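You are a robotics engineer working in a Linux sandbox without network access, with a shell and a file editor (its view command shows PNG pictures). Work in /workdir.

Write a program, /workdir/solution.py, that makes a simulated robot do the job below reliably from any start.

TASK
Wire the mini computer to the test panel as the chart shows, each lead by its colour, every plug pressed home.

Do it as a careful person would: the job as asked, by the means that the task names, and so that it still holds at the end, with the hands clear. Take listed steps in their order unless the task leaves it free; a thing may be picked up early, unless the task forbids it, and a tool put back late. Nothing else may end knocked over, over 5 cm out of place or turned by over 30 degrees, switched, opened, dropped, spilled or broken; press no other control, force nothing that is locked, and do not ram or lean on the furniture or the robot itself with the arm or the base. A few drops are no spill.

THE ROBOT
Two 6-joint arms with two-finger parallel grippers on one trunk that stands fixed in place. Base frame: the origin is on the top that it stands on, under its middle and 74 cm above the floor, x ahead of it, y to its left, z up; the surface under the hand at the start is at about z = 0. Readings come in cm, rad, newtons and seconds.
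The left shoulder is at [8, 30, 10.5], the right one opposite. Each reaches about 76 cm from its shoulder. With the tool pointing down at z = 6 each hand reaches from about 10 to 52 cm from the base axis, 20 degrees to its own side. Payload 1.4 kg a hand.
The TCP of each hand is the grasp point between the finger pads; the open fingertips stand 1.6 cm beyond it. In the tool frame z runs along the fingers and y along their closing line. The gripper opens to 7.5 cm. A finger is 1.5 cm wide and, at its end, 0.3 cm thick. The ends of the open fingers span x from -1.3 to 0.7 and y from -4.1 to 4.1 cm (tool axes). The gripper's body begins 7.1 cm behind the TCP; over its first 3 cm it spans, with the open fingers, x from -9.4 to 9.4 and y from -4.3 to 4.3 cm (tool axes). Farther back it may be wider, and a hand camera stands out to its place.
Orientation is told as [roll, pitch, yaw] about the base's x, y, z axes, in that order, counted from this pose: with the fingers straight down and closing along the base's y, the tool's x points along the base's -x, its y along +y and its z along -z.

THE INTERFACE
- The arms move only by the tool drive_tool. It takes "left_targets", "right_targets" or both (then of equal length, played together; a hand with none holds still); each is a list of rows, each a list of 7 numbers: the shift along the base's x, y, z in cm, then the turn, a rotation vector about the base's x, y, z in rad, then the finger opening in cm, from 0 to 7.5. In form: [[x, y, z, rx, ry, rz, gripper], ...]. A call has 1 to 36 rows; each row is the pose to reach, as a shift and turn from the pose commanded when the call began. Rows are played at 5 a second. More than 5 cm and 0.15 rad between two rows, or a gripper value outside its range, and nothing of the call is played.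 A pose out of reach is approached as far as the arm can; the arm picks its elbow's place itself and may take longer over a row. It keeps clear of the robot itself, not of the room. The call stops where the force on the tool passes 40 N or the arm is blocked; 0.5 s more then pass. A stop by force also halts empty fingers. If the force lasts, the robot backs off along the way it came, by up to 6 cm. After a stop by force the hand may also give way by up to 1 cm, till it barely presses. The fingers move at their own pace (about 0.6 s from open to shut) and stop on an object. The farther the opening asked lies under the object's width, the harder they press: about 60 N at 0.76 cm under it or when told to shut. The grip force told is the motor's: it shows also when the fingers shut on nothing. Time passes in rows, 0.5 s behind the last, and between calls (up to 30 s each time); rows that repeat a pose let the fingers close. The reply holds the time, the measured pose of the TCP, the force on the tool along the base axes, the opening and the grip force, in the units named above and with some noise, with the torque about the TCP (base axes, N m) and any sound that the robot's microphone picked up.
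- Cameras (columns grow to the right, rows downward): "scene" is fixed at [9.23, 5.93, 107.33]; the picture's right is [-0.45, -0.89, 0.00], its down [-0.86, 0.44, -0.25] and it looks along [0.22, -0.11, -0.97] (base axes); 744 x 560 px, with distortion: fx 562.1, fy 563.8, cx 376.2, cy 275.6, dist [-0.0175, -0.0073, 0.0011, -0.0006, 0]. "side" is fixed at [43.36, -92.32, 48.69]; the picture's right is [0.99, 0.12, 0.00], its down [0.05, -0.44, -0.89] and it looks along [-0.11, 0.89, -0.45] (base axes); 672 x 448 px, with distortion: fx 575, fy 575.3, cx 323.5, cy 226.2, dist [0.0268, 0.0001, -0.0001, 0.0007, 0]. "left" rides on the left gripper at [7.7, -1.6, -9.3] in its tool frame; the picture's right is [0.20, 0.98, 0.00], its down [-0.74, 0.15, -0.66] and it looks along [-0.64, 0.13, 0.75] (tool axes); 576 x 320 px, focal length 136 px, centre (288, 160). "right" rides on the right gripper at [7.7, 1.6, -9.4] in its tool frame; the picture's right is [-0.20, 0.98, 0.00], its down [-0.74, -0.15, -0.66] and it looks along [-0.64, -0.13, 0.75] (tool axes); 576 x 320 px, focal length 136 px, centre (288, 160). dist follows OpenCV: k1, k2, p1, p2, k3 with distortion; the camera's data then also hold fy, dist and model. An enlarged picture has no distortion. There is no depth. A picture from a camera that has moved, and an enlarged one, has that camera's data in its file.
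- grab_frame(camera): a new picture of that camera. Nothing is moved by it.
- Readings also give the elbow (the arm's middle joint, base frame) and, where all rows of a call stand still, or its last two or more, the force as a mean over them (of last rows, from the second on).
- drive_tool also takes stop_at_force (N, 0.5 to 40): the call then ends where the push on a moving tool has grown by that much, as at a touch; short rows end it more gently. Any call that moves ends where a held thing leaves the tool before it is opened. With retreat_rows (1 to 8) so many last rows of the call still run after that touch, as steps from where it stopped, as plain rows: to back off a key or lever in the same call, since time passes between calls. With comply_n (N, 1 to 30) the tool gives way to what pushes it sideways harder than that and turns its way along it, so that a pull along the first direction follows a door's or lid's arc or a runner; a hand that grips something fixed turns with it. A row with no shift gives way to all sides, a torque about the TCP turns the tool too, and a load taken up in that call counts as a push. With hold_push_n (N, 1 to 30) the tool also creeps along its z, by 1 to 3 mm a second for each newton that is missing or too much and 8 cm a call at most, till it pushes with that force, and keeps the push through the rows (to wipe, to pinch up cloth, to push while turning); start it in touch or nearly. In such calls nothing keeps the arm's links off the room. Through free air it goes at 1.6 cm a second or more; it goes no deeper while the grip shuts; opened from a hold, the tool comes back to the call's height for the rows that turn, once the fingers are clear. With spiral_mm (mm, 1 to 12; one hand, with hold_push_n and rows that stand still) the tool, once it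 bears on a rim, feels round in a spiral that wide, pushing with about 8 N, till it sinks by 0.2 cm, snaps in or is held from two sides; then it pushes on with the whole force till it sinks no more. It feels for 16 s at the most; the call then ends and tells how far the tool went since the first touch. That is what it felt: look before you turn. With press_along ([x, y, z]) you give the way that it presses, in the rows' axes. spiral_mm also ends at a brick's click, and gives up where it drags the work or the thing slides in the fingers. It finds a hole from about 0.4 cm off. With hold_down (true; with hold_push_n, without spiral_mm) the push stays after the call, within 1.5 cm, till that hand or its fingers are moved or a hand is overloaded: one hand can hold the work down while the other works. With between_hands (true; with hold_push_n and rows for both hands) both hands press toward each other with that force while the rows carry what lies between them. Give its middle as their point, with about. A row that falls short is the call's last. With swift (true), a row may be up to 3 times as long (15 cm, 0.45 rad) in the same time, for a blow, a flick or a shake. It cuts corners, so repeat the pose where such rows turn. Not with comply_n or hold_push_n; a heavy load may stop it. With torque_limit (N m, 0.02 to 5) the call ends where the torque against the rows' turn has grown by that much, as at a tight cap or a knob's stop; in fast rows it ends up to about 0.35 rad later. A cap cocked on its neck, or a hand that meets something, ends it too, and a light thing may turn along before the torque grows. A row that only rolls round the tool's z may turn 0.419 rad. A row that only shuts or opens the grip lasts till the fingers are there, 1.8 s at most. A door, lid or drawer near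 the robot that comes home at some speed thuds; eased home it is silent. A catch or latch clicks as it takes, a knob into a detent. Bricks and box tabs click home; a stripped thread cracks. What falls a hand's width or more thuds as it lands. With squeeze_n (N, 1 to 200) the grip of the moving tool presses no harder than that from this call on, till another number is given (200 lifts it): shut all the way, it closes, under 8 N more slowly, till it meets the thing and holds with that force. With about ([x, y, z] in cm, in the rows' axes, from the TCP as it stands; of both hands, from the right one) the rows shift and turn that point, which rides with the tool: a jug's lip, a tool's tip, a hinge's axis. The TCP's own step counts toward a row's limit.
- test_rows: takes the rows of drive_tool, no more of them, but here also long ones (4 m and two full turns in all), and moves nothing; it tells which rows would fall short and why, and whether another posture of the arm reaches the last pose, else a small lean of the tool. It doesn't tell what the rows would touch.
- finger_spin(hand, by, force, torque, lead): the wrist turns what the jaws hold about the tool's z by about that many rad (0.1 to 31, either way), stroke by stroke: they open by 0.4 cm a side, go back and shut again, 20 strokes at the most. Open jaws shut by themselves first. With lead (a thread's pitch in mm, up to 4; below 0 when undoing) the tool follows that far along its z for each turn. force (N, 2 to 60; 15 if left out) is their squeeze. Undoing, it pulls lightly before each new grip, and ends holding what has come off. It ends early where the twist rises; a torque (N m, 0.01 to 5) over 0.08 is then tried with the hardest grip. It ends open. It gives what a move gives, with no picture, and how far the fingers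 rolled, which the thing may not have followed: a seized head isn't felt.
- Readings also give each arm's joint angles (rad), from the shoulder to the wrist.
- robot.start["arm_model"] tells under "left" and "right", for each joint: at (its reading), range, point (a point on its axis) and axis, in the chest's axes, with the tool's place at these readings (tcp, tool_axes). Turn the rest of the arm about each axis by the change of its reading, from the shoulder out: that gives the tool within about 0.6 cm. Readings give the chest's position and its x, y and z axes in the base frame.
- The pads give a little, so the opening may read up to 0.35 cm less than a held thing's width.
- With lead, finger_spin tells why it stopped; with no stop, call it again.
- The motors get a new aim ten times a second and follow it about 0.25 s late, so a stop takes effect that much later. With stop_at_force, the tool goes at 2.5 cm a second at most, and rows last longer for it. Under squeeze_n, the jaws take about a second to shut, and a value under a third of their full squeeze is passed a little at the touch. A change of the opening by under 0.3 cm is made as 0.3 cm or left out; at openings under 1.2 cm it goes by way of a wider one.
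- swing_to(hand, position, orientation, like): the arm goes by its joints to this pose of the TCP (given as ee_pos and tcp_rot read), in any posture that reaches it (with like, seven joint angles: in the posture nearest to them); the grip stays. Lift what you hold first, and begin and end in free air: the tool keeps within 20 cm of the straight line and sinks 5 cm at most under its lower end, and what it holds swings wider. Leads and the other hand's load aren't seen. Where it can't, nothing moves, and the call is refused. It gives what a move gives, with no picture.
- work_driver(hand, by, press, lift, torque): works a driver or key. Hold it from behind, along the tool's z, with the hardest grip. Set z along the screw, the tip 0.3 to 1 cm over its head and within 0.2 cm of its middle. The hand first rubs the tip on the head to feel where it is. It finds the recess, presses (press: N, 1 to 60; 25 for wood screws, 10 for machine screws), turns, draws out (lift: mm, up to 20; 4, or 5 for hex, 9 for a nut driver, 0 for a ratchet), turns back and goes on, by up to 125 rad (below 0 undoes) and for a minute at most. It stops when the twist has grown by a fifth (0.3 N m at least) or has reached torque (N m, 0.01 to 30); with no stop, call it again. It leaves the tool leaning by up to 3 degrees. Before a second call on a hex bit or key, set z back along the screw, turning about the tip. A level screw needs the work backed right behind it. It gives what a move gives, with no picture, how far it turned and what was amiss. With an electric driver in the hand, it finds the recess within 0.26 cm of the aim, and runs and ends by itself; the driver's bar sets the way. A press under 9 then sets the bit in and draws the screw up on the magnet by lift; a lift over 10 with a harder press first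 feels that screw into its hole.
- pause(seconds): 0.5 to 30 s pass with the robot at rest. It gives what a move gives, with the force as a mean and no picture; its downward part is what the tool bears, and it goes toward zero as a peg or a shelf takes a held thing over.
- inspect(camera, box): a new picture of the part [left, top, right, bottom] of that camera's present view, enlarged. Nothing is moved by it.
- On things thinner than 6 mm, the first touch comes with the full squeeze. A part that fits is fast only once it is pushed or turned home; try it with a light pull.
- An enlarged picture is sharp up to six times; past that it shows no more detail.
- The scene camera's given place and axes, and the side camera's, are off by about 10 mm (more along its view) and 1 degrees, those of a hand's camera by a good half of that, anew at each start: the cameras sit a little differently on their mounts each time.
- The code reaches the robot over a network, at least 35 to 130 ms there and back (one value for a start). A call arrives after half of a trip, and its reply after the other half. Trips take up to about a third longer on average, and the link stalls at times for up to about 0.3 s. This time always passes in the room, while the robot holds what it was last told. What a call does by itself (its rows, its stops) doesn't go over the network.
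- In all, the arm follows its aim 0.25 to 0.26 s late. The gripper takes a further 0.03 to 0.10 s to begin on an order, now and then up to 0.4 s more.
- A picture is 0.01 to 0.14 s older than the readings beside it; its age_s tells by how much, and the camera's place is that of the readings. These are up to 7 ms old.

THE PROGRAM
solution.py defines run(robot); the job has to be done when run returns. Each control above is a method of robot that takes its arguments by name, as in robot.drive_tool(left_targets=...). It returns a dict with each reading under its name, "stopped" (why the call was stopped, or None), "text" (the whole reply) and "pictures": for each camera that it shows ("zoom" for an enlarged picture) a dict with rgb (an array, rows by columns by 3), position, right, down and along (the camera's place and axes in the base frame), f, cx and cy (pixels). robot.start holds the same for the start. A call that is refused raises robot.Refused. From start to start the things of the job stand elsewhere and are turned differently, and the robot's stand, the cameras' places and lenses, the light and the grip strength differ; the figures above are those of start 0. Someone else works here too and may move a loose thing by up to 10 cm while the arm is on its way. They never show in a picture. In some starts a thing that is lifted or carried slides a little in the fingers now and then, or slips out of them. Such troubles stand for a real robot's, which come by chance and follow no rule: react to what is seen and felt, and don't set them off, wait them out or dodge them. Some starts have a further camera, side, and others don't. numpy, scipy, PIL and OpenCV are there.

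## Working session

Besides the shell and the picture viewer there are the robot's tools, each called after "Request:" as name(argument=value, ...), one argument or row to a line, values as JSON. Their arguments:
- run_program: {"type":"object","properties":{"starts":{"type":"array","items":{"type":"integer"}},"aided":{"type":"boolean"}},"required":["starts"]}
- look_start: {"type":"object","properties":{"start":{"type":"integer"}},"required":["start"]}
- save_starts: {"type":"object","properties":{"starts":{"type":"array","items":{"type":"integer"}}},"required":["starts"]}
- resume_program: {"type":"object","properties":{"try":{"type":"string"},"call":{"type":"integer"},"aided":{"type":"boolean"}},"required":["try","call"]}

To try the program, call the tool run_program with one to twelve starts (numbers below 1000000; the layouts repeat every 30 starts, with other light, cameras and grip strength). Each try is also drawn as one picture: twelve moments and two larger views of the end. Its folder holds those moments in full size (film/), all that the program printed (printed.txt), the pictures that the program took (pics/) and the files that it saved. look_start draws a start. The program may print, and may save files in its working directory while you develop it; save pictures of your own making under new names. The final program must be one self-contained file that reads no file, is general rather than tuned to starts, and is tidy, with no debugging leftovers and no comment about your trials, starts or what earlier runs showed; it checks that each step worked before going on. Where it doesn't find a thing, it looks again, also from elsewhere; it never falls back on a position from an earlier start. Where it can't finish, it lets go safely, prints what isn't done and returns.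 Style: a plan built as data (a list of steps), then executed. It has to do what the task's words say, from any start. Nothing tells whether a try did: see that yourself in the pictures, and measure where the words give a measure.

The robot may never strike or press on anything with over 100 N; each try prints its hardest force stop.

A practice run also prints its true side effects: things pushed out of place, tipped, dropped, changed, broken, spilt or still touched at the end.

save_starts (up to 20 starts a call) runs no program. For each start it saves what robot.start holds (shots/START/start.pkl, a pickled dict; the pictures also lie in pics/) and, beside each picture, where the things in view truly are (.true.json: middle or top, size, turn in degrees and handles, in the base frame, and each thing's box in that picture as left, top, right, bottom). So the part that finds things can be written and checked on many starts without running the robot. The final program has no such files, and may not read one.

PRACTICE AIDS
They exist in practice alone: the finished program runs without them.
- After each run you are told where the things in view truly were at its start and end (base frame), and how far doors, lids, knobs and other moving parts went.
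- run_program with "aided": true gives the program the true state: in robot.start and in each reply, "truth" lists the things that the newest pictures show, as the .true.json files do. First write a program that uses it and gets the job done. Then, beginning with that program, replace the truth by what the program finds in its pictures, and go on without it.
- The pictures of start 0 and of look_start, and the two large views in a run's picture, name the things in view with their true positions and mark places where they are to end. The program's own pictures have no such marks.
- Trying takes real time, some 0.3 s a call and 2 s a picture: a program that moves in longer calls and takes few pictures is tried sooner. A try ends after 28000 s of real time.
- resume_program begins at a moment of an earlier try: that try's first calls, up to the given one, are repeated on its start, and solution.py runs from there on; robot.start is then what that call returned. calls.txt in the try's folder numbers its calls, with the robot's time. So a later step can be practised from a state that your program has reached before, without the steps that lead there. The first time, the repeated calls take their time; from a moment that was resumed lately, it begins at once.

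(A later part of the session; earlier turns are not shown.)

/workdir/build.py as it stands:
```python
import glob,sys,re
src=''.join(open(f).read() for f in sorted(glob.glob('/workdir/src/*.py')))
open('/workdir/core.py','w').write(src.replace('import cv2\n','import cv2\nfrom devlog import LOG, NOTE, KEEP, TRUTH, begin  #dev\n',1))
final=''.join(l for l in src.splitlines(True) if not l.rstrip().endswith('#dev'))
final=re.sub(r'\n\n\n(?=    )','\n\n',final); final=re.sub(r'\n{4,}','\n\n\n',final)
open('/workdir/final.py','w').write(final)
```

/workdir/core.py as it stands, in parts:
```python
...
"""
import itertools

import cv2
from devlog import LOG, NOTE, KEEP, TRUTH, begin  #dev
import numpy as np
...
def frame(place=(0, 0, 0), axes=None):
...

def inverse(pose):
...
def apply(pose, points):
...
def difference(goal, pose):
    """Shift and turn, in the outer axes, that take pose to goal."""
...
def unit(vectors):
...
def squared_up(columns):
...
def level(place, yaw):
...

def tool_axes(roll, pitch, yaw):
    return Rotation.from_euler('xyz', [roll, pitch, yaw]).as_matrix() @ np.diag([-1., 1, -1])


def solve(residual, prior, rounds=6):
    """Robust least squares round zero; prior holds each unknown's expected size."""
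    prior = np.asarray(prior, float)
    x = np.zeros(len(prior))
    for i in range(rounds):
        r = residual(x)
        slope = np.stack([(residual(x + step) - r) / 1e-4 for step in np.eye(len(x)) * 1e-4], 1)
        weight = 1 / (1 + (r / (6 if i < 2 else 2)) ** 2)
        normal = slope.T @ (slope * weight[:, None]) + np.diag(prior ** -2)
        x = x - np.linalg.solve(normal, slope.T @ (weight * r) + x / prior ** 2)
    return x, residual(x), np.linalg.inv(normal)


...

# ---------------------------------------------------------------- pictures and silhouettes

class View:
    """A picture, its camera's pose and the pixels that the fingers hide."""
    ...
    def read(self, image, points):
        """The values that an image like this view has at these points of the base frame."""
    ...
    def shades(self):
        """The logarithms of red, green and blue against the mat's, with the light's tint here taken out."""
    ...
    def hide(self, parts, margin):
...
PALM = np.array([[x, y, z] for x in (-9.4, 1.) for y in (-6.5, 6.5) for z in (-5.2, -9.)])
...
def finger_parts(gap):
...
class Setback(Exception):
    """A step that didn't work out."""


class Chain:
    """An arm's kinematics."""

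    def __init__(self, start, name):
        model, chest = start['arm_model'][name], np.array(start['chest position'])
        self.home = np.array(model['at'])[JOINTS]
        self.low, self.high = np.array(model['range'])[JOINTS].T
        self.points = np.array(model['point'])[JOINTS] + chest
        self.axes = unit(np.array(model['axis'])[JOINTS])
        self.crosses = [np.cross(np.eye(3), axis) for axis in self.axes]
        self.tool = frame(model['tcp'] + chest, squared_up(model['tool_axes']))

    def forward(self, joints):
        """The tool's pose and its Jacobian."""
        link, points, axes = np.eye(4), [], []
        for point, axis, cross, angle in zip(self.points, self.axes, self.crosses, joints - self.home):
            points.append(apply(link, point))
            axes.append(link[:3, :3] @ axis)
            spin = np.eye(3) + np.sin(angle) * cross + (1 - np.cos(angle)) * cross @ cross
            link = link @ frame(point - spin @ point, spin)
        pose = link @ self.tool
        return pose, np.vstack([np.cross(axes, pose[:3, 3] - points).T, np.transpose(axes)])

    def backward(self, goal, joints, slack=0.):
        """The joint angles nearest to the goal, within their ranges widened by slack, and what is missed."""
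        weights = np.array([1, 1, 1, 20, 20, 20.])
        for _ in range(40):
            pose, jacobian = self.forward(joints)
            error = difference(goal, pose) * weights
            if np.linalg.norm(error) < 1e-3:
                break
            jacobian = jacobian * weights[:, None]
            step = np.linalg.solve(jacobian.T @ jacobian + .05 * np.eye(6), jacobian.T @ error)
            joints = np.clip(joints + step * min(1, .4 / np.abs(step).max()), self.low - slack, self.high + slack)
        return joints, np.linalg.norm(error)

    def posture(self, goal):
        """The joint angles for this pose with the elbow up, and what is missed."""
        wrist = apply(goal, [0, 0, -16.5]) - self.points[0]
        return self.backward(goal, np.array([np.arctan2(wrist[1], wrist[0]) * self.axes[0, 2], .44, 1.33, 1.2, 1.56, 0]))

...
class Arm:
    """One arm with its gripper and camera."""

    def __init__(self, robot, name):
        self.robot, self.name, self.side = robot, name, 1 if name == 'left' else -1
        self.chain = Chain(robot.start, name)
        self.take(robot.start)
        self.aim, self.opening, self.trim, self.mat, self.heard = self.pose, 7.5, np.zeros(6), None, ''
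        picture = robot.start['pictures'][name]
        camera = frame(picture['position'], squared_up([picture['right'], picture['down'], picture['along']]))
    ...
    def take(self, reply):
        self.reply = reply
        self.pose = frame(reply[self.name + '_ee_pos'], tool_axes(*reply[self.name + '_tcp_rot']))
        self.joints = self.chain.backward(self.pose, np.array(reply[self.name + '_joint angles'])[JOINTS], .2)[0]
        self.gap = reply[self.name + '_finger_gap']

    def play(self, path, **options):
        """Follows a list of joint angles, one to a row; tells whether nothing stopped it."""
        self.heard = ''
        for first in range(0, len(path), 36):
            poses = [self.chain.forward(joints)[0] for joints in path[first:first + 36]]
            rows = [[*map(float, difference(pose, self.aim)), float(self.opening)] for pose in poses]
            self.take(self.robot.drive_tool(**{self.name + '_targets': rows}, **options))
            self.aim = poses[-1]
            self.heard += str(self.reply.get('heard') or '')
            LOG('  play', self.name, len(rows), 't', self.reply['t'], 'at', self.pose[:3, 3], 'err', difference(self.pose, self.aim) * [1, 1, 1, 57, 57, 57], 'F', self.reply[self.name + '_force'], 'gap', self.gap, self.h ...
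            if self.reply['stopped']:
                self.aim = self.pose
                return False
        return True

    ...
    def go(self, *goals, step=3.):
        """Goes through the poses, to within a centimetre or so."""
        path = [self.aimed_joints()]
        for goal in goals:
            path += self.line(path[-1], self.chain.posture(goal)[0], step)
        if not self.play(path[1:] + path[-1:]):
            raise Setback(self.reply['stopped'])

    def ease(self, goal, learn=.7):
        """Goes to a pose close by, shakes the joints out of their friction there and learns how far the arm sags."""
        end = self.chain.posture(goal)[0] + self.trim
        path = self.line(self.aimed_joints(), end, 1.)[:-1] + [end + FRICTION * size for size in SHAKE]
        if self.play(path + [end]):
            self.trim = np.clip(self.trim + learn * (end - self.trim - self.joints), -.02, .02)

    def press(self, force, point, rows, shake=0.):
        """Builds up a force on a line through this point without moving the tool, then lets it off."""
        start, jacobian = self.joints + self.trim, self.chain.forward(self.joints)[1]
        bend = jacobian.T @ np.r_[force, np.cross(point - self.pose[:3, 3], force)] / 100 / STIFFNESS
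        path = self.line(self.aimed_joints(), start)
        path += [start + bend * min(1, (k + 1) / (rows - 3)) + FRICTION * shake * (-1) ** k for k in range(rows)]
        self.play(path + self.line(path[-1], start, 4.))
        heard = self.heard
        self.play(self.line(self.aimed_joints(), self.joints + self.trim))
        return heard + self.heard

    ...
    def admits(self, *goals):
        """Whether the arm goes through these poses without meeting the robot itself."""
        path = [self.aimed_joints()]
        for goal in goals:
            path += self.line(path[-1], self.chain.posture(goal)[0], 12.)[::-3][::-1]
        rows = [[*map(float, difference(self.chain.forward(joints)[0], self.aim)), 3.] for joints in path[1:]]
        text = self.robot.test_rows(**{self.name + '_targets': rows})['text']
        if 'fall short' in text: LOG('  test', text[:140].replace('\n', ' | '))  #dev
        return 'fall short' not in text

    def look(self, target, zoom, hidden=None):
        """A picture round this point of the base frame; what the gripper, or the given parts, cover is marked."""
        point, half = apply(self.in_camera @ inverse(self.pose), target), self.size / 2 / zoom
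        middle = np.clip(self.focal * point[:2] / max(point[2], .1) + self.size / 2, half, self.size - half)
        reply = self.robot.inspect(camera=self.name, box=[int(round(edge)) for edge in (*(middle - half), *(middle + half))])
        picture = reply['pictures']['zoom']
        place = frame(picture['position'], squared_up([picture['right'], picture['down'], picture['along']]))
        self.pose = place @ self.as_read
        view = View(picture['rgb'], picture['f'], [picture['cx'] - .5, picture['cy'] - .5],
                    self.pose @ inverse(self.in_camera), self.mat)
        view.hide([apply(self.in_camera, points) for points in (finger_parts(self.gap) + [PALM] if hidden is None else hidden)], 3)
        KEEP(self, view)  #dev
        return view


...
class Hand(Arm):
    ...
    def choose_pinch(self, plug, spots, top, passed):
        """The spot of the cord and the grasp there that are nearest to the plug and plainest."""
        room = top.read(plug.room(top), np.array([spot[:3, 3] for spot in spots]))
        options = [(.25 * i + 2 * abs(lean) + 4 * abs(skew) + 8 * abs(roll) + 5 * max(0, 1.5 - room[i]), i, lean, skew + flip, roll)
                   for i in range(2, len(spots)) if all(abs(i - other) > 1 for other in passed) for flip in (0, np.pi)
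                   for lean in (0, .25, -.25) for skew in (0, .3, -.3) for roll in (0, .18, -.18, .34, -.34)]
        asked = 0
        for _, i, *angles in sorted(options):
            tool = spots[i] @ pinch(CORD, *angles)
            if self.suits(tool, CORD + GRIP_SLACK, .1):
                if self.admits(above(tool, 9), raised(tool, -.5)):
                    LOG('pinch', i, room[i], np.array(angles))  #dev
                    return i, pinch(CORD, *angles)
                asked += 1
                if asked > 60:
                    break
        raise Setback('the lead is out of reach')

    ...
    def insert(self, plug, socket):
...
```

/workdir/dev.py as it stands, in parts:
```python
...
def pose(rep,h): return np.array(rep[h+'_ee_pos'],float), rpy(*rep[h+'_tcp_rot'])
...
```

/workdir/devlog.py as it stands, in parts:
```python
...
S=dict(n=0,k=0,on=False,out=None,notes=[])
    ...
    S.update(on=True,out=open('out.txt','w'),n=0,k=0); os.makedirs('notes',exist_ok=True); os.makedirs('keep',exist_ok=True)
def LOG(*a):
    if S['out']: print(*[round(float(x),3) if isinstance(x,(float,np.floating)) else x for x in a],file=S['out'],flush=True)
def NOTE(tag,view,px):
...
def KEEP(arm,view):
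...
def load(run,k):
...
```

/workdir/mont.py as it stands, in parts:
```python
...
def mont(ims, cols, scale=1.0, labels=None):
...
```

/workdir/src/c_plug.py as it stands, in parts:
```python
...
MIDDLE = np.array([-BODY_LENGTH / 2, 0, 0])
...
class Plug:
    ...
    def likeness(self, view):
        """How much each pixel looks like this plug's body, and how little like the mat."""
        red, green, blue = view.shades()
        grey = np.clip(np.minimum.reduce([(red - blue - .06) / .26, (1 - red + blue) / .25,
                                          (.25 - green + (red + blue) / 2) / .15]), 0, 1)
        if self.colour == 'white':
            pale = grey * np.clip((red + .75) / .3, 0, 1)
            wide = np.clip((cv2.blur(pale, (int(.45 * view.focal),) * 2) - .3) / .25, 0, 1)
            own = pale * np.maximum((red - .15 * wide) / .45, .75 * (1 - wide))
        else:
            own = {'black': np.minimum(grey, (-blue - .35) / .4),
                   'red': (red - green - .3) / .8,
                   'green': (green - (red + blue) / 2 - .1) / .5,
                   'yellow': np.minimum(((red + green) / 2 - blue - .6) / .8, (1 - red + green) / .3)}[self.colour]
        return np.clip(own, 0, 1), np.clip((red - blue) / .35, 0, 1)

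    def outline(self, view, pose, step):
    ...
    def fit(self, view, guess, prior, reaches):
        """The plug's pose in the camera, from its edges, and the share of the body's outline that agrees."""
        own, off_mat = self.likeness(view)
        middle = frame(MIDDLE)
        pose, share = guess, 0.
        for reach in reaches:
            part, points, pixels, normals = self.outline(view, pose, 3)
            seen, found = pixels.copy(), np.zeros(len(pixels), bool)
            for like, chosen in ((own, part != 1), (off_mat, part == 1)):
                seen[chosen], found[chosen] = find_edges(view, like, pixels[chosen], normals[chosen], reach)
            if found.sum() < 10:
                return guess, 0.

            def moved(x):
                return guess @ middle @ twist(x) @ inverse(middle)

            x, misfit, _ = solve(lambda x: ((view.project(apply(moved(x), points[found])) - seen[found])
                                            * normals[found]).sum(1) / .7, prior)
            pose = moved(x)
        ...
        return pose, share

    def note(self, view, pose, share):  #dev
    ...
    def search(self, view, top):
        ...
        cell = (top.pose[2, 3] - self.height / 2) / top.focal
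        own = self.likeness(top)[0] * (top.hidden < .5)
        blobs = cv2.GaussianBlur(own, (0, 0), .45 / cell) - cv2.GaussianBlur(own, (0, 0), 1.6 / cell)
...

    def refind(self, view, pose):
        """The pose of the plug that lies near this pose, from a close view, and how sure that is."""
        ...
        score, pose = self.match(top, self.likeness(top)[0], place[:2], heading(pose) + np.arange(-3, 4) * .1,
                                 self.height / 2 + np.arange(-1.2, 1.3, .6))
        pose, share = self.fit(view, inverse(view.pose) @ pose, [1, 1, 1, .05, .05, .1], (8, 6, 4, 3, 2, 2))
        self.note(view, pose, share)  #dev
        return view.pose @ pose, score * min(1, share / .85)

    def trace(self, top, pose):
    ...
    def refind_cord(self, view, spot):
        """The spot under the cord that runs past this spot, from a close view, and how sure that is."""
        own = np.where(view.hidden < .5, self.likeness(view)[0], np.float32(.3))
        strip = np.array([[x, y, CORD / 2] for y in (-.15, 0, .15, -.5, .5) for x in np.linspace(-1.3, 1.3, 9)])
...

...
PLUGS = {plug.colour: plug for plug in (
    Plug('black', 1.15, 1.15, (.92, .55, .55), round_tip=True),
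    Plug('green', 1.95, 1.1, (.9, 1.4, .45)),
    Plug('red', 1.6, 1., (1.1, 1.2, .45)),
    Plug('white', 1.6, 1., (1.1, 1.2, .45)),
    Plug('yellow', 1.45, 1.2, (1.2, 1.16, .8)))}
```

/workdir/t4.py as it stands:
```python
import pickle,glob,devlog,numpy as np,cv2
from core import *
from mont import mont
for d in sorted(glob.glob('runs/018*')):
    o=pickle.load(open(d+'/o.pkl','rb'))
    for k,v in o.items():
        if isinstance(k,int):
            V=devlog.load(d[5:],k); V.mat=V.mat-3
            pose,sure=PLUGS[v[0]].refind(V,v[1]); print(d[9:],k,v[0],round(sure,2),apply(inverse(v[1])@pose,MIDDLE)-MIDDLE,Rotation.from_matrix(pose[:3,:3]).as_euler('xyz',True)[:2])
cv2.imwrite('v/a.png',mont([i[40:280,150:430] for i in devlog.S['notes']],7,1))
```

View /workdir/v/a.png

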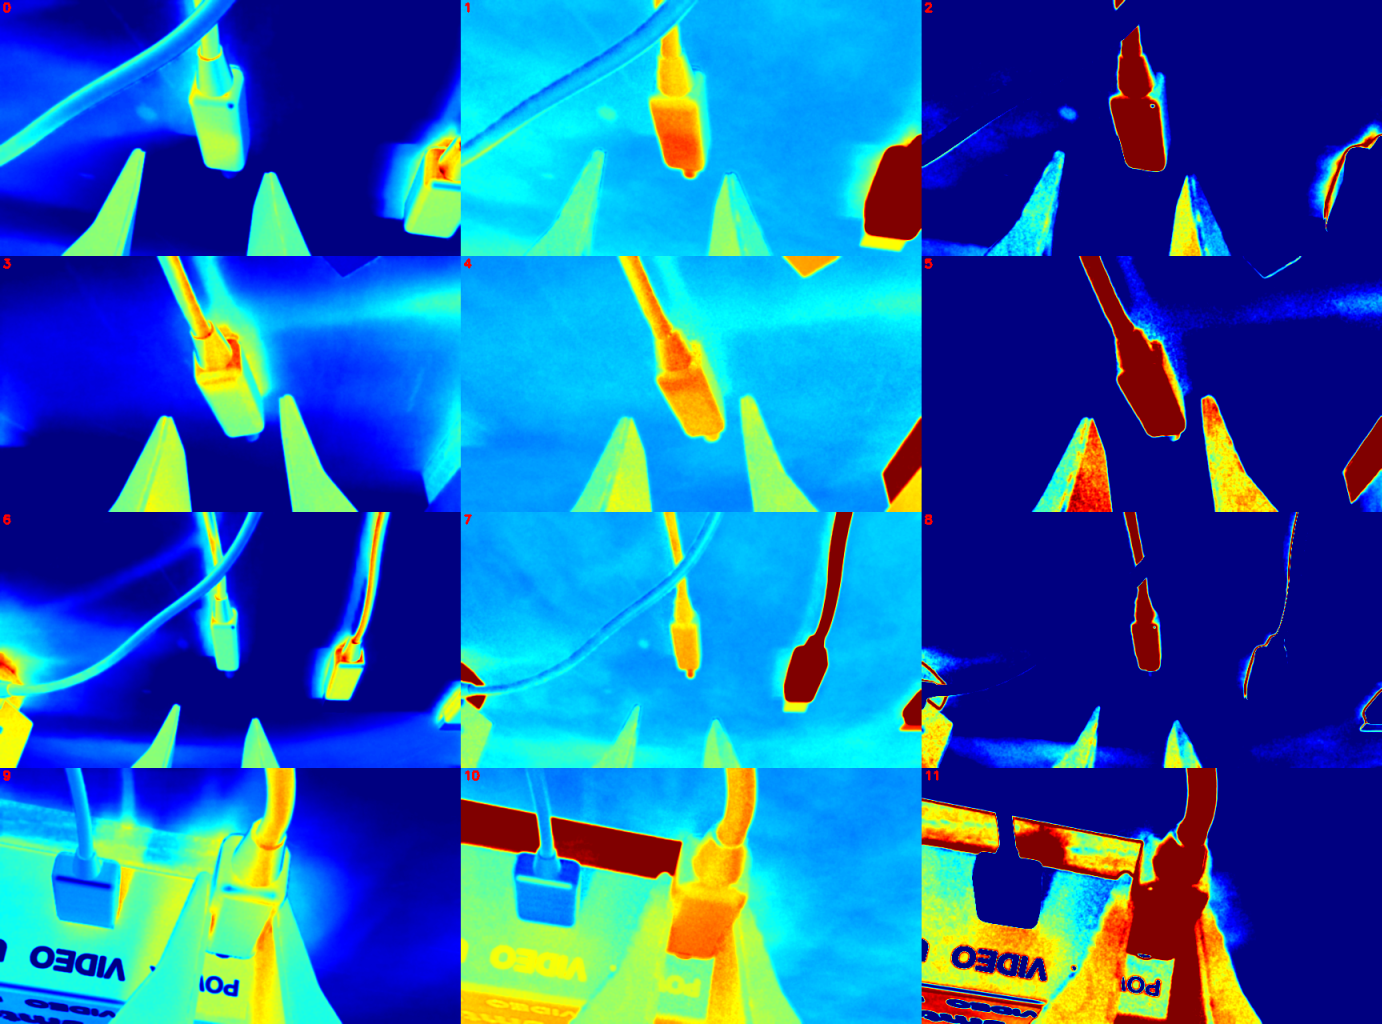

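```bash
cd /workdir; cp -r src src_v2; python3 - <<'E'
import re
p='src/c_plug.py'; s=open(p).read()
old=s[s.index("        grey = np.clip(np.minimum.reduce"):s.index("        return np.clip(own, 0, 1), np.clip((red - blue)")]
new='''        warm = np.clip((red - blue - .06) / .26, 0, 1)
        plain = np.clip(np.minimum((1 - red + blue) / .25, (.25 - green + (red + blue) / 2) / .15), 0, 1)
        if self.colour == 'white':
            pale = np.minimum(warm, plain) * np.clip((red + .75) / .3, 0, 1)
            wide = np.clip((cv2.blur(pale, (int(.45 * view.focal),) * 2) - .3) / .25, 0, 1)
            own = pale * np.maximum((red - .15 * wide) / .45, .75 * (1 - wide))
        else:
            own = {'black': plain * (np.clip((-blue - .35) / .4, 0, warm) + np.clip((-blue - .4) / .6, 0, 1)) / 2,
                   'red': (red - green - .3) / .8,
                   'green': (green - (red + blue) / 2 - .1) / .5,
                   'yellow': np.minimum(((red + green) / 2 - blue - .6) / .8, (1 - red + green) / .3)}[self.colour]
'''
s=s.replace(old,new)
s=s.replace("self.height / 2 + np.arange(-1.2, 1.3, .6))","self.height / 2 + np.arange(-.4, .9, .4))")
open(p,'w').write(s)
E
python3 build.py; python3 - <<'E'
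import devlog,numpy as np,cv2
from core import *
from mont import mont
for k,p,yaw in ((20,[27.5,20.7],89),(21,[27.66,21.],89),(54,[34.4,-34.2],-81),(55,[34.4,-34.2],-79)):
    V=devlog.load('020',k); pose,sure=PLUGS['black'].refind(V,level([*p,.57],np.radians(yaw))@frame(-MIDDLE)); print(sure,apply(pose,MIDDLE),Rotation.from_matrix(pose[:3,:3]).as_euler('xyz',True))
cv2.imwrite('v/b.png',mont(devlog.S['notes'],2,1))
E
python3 t4.py | grep black; cat t2.py
```

```text
0.7053164442540368 [27.65 20.98  0.5 ] [-5.15 -0.25 88.81]
0.45527874756972075 [27.78 21.05  0.46] [ 1.05 -1.59 89.25]
0.6304610604270895 [ 34.43 -34.09   0.57] [  1.68   4.62 -78.75]
0.621292453205827 [ 34.39 -34.2    0.71] [  0.58   4.86 -79.01]
start13 5 black 0.5 [0.   0.1  0.25] [1.5  1.45]
start13 11 black 0.59 [-0.59  0.21  0.38] [0.09 2.28]
start20 10 black 0.55 [ 0.35 -0.5   0.05] [-9.07 -0.75]
start23 5 black 0.68 [ 0.47 -0.44 -0.22] [-1.77  3.24]
start23 11 black 0.68 [-0.48  0.35  0.38] [1.   4.03]
start25 5 black 0.51 [-0.03 -0.02 -0.  ] [1.76 1.11]
start27 5 black 0.53 [ 0.37 -0.11  0.1 ] [7.28 0.33]
start27 12 black 0.63 [-0.18 -0.48 -0.11] [-2.59  4.13]
start29 5 black 0.65 [0.61 0.07 0.07] [-0.82 -4.39]
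start7 5 black 0.65 [-0.17  0.52 -0.48] [4.52 4.29]
start7 11 black 0.64 [-0.49 -0.4   0.33] [-3.38  1.77]
start9 5 black 0.71 [ 0.39  0.07 -0.38] [2.51 1.62]
start9 12 black 0.63 [-0.39  0.15  0.48] [-0.77  1.71]
import pickle,glob,devlog,numpy as np,cv2,sys,time
from core import *
from mont import mont
from reach import plugs
ims=[];lab=[]
for d in sorted(glob.glob('runs/018*')):
    s=int(d.split('start')[1]); TH=plugs(s); o=pickle.load(open(d+'/o.pkl','rb'))
    n=len(glob.glob(d+'/keep/*'))
    for k in range(n):
        V=devlog.load(d[5:],k)
        if abs(V.focal/136-1.6)>.1: continue
        V.mat=V.mat-3
        h=V.d['name']; y=26 if h=='left' else -33; F=o[h]; face=COMPUTER if h=='left' else PANEL
        top=V.overhead([6,y-28],[50,y+28],.5,.1)
        im=(top.rgb*(1-.6*top.hidden[...,None]))[...,::-1].astype(np.uint8).copy(); line=f'{s} {k} {h[0]} '
        for c,p in PLUGS.items():
            hits=sorted(p.search(V,top),key=lambda h:-h[0]); t=TH[(c,h)]; res=[]
            for sc,P in hits[:3]:
                m=apply(P,MIDDLE); q=apply(inverse(F),m)
                if q[0]>.8 and abs(q[1])<face.half_width or sc<.35: continue
                e=np.hypot(*(m[:2]-t['centre'][:2])); ey=(np.degrees(heading(P))-t['yaw']-90+180)%360-180
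                res.append(f'{sc:.2f}'+('' if e<4 and abs(ey)<25 else f'!({m[0]:.0f},{m[1]:.0f},{ey:.0f})'))
                if sc>.5:
                  for sp in p.trace(top,P):
                    px=top.project(apply(inverse(top.pose),sp[:3,3]+[0,0,.27])); cv2.circle(im,(int(px[0]),int(px[1])),1,(255,0,255),-1)
            line+=f'| {c[0]} '+' '.join(res)+' '
        print(line); ims.append(np.rot90(im).copy()); lab.append(f'{s} {k}')
cv2.imwrite('v/a.png',mont(ims[:20],5,.7,lab));cv2.imwrite('v/b.png',mont(ims[20:],5,.7,lab[20:]))
```

View /workdir/v/b.png

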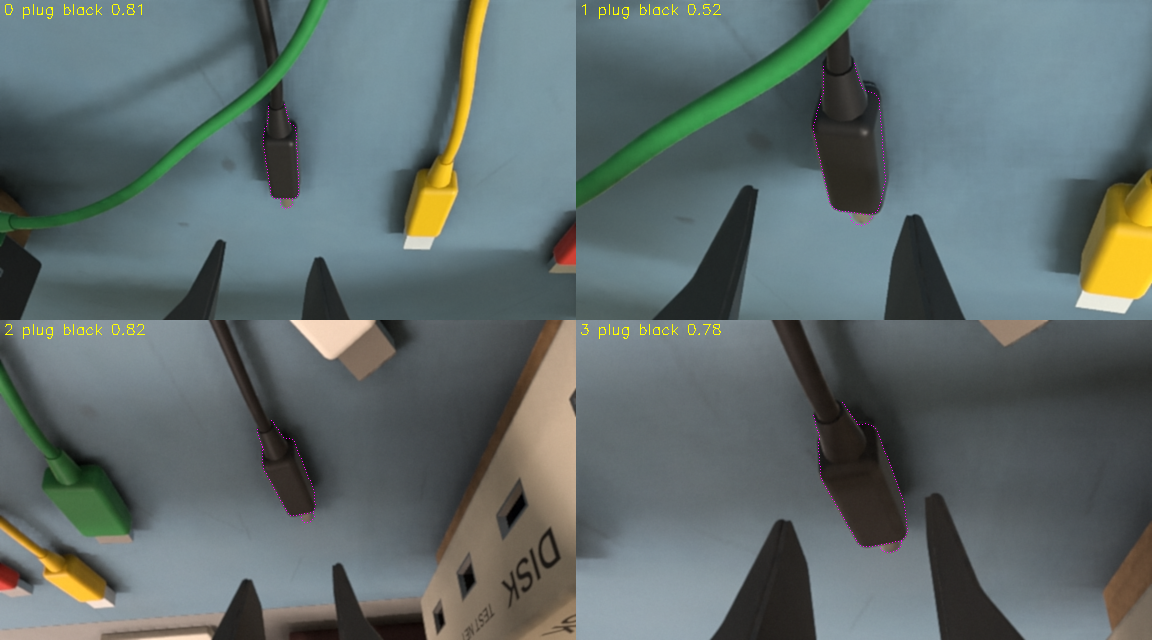

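```bash
cd /workdir; cp src_v2/c_plug.py src/c_plug.py; python3 - <<'E'
p='src/c_plug.py'; s=open(p).read()
s=s.replace('"""How much each pixel looks like this plug\'s body, and how little like the mat."""','"""How much each pixel looks like this lead."""')
s=s.replace("        return np.clip(own, 0, 1), np.clip((red - blue) / .35, 0, 1)\n","        return np.clip(own, 0, 1)\n")
s=s.replace("        own, off_mat = self.likeness(view)\n","""        red, _, blue = view.shades()
        own, off_mat = self.likeness(view), np.clip((red - blue) / .35, 0, 1)
        if self.colour == 'black':      # its glossy sides mirror the mat's colour, but stay dark
            own = (own + np.clip((-blue - .3) / .7, 0, 1)) / 2
""")
s=s.replace("likeness(top)[0]","likeness(top)").replace("likeness(view)[0]","likeness(view)")
s=s.replace("self.height / 2 + np.arange(-1.2, 1.3, .6))","self.height / 2 + np.arange(-.4, .9, .4))")
s=s.replace("""        pose, share = self.fit(view, inverse(view.pose) @ pose, [1, 1, 1, .05, .05, .1], (8, 6, 4, 3, 2, 2))
        self.note(view, pose, share)  #dev
        return view.pose @ pose, score * min(1, share / .85)
""","""        pose, share = self.fit(view, inverse(view.pose) @ pose, [1, 1, 1, .05, .05, .1], (8, 6, 4, 3, 2, 2))
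        self.note(view, pose, share)  #dev
        return view.pose @ pose, score * min(1, share / .7)
""")
open(p,'w').write(s)
E
cat > src/e_arm.py <<'E'


# ---------------------------------------------------------------- the arms

JOINTS = [0, 1, 3, 4, 5, 6]
STIFFNESS = np.array([80, 80, 80, 10.5, 10.5, 10.5])       # N m / rad
FRICTION = np.array([9, 20, -20, 16, 14, 13]) * 1e-3      # how far a joint may stick; the signs set the dither's shape
WRIST_ROOM = 15.                                          # nearer to the shoulder's axis, the wrist meets the arm
SHAKE = np.linspace(3, 1.2, 10) * (-1) ** np.arange(10)


class Setback(Exception):
    """A step that didn't work out."""


class Chain:
    """An arm's kinematics."""

    def __init__(self, start, name):
        model, chest = start['arm_model'][name], np.array(start['chest position'])
        self.home = np.array(model['at'])[JOINTS]
        self.low, self.high = np.array(model['range'])[JOINTS].T
        self.points = np.array(model['point'])[JOINTS] + chest
        self.axes = unit(np.array(model['axis'])[JOINTS])
        self.crosses = [np.cross(np.eye(3), axis) for axis in self.axes]
        self.tool = frame(model['tcp'] + chest, squared_up(model['tool_axes']))

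    def forward(self, joints):
        """The tool's pose and its Jacobian."""
        link, points, axes = np.eye(4), [], []
        for point, axis, cross, angle in zip(self.points, self.axes, self.crosses, joints - self.home):
            points.append(apply(link, point))
            axes.append(link[:3, :3] @ axis)
            spin = np.eye(3) + np.sin(angle) * cross + (1 - np.cos(angle)) * cross @ cross
            link = link @ frame(point - spin @ point, spin)
        pose = link @ self.tool
        return pose, np.vstack([np.cross(axes, pose[:3, 3] - points).T, np.transpose(axes)])

    def backward(self, goal, joints, slack=0.):
        """The joint angles nearest to the goal, within their ranges widened by slack, and what is missed."""
        weights = np.array([1, 1, 1, 20, 20, 20.])
        for _ in range(25):
            pose, jacobian = self.forward(joints)
            error = difference(goal, pose) * weights
            jacobian = jacobian * weights[:, None]
            step = np.linalg.solve(jacobian.T @ jacobian + .05 * np.eye(6), jacobian.T @ error)
            before = joints
            joints = np.clip(joints + step * .4 / max(.4, np.abs(step).max()), self.low - slack, self.high + slack)
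            if np.abs(joints - before).max() < 1e-4:
                break
        return joints, np.linalg.norm(error)

    def posture(self, goal):
        """The joint angles for this pose with the elbow up, and what is missed."""
        wrist = apply(goal, [0, 0, -16.5]) - self.points[0]
        return self.backward(goal, np.array([np.arctan2(wrist[1], wrist[0]) * self.axes[0, 2], .44, 1.33, 1.2, 1.56, 0]))

    def reaches(self, goal, margin):
        if np.linalg.norm((apply(goal, [0, 0, -12]) - self.points[0])[:2]) < WRIST_ROOM + 15 * margin:
            return False
        joints, missed = self.posture(goal)
        return missed < .05 and np.minimum(joints - self.low, self.high - joints).min() > margin

    def rows(self, start, waypoints, step=4.8):
        """Joint angles that lead from start through the waypoints, in steps that are short enough for a row."""
        path = [start]
        for end in np.clip(waypoints, self.low + .01, self.high - .01):
            for count in itertools.count(1):
                piece = np.linspace(path[-1], end, count + 1)
                poses = [self.forward(joints)[0] for joints in piece]
                moves = np.reshape([difference(b, a) for a, b in zip(poses, poses[1:])], (-1, 2, 3))
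                if (np.linalg.norm(moves, axis=2) < [step, .148]).all():
                    break
            path += list(piece[1:])
        return path[1:]


class Arm:
    """One arm with its gripper and camera."""

    def __init__(self, robot, name):
        self.robot, self.name, self.side = robot, name, 1 if name == 'left' else -1
        self.chain = Chain(robot.start, name)
        self.take(robot.start)
        self.aim = self.pose            # the pose last commanded
        self.adrift = False             # a call ended early, so the aim is known only roughly
        self.trim = np.zeros(6)         # what the joints sag by
        self.opening, self.mat, self.heard, self.trouble = 7.5, None, '', None
        picture = robot.start['pictures'][name]
        self.in_camera = self.as_read = inverse(camera_pose(picture)) @ self.pose
        self.focal, self.size = picture['f'], np.array(np.shape(picture['rgb'])[1::-1])

    def take(self, reply):
        self.reply = reply
        self.pose = frame(reply[self.name + '_ee_pos'], tool_axes(*reply[self.name + '_tcp_rot']))
        self.joints = self.chain.backward(self.pose, np.array(reply[self.name + '_joint angles'])[JOINTS], .2)[0]
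        self.gap = reply[self.name + '_finger_gap']

    def aimed_joints(self):
        return self.chain.backward(self.aim, self.joints, 1.)[0]

    def targets(self, path):
        rows = [[*map(float, difference(self.chain.forward(joints)[0], self.aim)), float(self.opening)] for joints in path]
        return {self.name + '_targets': rows}

    def play(self, waypoints, step=4.8):
        """Goes through a list of joint angles, a row or more to each; tells whether it got to the end."""
        path = self.chain.rows(self.aimed_joints(), waypoints, step)
        for first in range(0, len(path), 36):
            piece = path[first:first + 36]
            self.take(self.robot.drive_tool(**self.targets(piece)))
            self.aim = self.chain.forward(piece[-1])[0]
            self.heard += str(self.reply.get('heard') or '')
            self.trouble = self.reply['stopped'] or ('out of reach' in self.reply['text'] and 'the pose is out of reach')
            LOG('  play', self.name, len(piece), 't', self.reply['t'], 'at', self.pose[:3, 3], 'err', difference(self.pose, self.aim) * [1, 1, 1, 57, 57, 57], 'F', self.reply[self.name + '_force'], 'gap', self.gap, self.reply.get('heard') or '', 'wall', CLOCK())  #dev
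            if self.trouble:
                LOG('STOP', self.trouble, '|', self.reply['text'][:200].replace('\n', ' | '))  #dev
                self.aim, self.adrift = self.pose, True
                return False
        return True

    def go(self, *goals, step=3.5):
        """Goes through the poses, to within a centimetre or so."""
        if not self.play([self.chain.posture(goal)[0] for goal in goals + goals[-1:]], step):
            raise Setback(self.trouble)
        if self.adrift and self.aim[2, 3] > 6.5:
            self.take(self.robot.swing_to(hand=self.name, position=self.aim[:3, 3].tolist(),
                                          orientation=tool_angles(self.aim[:3, :3]).tolist(),
                                          like=np.insert(self.aimed_joints(), 2, 0).tolist()))
            LOG('RESYNC', self.reply['t'], difference(self.pose, self.aim), self.reply['stopped'])  #dev
            self.adrift = bool(self.reply['stopped'])

    def ease(self, goal, learn=.7):
        """Goes to a pose close by, shakes the joints out of their friction there and learns how far the arm sags."""
        end = self.chain.posture(goal)[0] + self.trim
        if self.play(self.chain.rows(self.aimed_joints(), [end], 1.)[:-1] + [end + FRICTION * size for size in SHAKE] + [end]):
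            self.trim = np.clip(self.trim + learn * (end - self.trim - self.joints), -.02, .02)
        elif self.trouble != self.reply['stopped'] or self.gap < .1:
            raise Setback(self.trouble)

    def press(self, force, point, rows, shake=0.):
        """Builds up a force on a line through this point without moving the tool, then lets it off."""
        start, jacobian = self.joints + self.trim, self.chain.forward(self.joints)[1]
        bend = jacobian.T @ np.r_[force, np.cross(point - self.pose[:3, 3], force)] / 100 / STIFFNESS
        ramp = [start + bend * min(1, (k + 1) / (rows - 3)) + FRICTION * shake * (-1) ** k for k in range(rows)]
        self.play([start, *ramp, start])
        self.play([self.joints + self.trim])

    def grip(self, opening):
        self.opening = opening
        self.play([self.aimed_joints()] * 4)

    def admits(self, *goals):
        """Whether the arm goes through these poses, and can shake at the last, without meeting the robot itself."""
        path = [self.chain.posture(goal)[0] for goal in goals]
        path = self.chain.rows(self.aimed_joints(), path)[::-4][:30][::-1] + [path[-1] + FRICTION * size for size in (3.5, -3.5)]
        path = np.clip(path, self.chain.low + .01, self.chain.high - .01)
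        text = self.robot.test_rows(**self.targets(path))['text']
        if 'fall short' in text: LOG('  test', text[:140].replace('\n', ' | '))  #dev
        return 'fall short' not in text

    def look(self, target, zoom, hidden=None):
        """A picture round this point of the base frame; what the gripper, or the given parts, cover is marked."""
        point, half = apply(self.in_camera @ inverse(self.pose), target), self.size / 2 / zoom
        middle = np.clip(self.focal * point[:2] / max(point[2], .1) + self.size / 2, half, self.size - half)
        reply = self.robot.inspect(camera=self.name, box=[int(round(edge)) for edge in (*(middle - half), *(middle + half))])
        picture = reply['pictures']['zoom']
        self.pose = camera_pose(picture) @ self.as_read
        view = View(picture['rgb'], picture['f'], [picture['cx'] - .5, picture['cy'] - .5],
                    self.pose @ inverse(self.in_camera), self.mat)
        view.hide([apply(self.in_camera, points) for points in (finger_parts(self.gap) + [PALM] if hidden is None else hidden)], 3)
        KEEP(self, view)  #dev
        return view
E
python3 - <<'E'
p='/workdir/src/a_geometry.py'; s=open(p).read()
s=s.replace('''def solve(residual''','''def tool_angles(axes):
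    return Rotation.from_matrix(axes @ np.diag([-1., 1, -1])).as_euler('xyz')


def camera_pose(picture):
    return frame(picture['position'], squared_up([picture['right'], picture['down'], picture['along']]))


def solve(residual''').replace("import itertools\n","import collections\nimport itertools\n")
open(p,'w').write(s)
p='/workdir/devlog.py'; s=open(p).read()
s=s.replace("def LOG(","T0=time.time()\ndef CLOCK(): return '%.0f/%.0f'%(time.time()-T0,time.process_time())\ndef LOG(")
open(p,'w').write(s)
p='/workdir/build.py'; s=open(p).read(); open(p,'w').write(s.replace("LOG, NOTE,","LOG, CLOCK, NOTE,"))
E
python3 build.py; python3 - <<'E'
import pickle,numpy as np,time
from core import *
st=pickle.load(open('/workdir/shots/0/start.pkl','rb'))
for h,sg in(('left',1),('right',-1)):
  C=Chain(st,h)
  for P,a in (((36,23,5),(0,-.46,0)),((36,7,5),(0,-.46,0)),((36,36,5),(0,-.46,0)),((28,31,1.5),(0,-.46,1.57)),((16,20,1.5),(0,.25,-1.57)),((37,25,1.5),(.2,0,-1.57)),((19,38,1.5),(0,.3,1.57))):
    G=frame([P[0],P[1]*sg,P[2]],tool_axes(a[0]*sg,a[1],a[2]*sg)); q,e=C.posture(G)
    d=difference(C.forward(q+FRICTION*3)[0],C.forward(q-FRICTION*2.8)[0]); t=time.time(); r=C.rows(q,[q+FRICTION*s for s in SHAKE]+[q])
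    print(h,P,round(e,3),np.linalg.norm(d[:3]).round(2),np.linalg.norm(d[3:]).round(3),len(r),round(time.time()-t,3))
t=time.time(); r=C.rows(q,[C.posture(frame([30,-7,8],tool_axes(0,-.4,0)))[0]],3.5); print(len(r),time.time()-t)
E
```

```text
left (36, 23, 5) 0.0 1.19 0.106 11 0.004
left (36, 7, 5) 0.0 1.71 0.097 11 0.004
left (36, 36, 5) 0.0 1.07 0.119 11 0.004
left (28, 31, 1.5) 0.0 1.48 0.104 11 0.004
left (16, 20, 1.5) 0.0 1.72 0.127 11 0.004
left (37, 25, 1.5) 0.0 0.9 0.116 11 0.004
left (19, 38, 1.5) 0.0 0.98 0.144 11 0.004
right (36, 23, 5) 0.0 1.19 0.106 11 0.005
right (36, 7, 5) 0.0 1.71 0.097 11 0.004
right (36, 36, 5) 0.0 1.07 0.119 11 0.003
right (28, 31, 1.5) 0.0 1.48 0.104 11 0.003
right (16, 20, 1.5) 0.0 1.72 0.127 11 0.003
right (37, 25, 1.5) 0.0 0.9 0.116 11 0.004
right (19, 38, 1.5) 0.0 0.98 0.144 11 0.004
16 0.032684326171875
```

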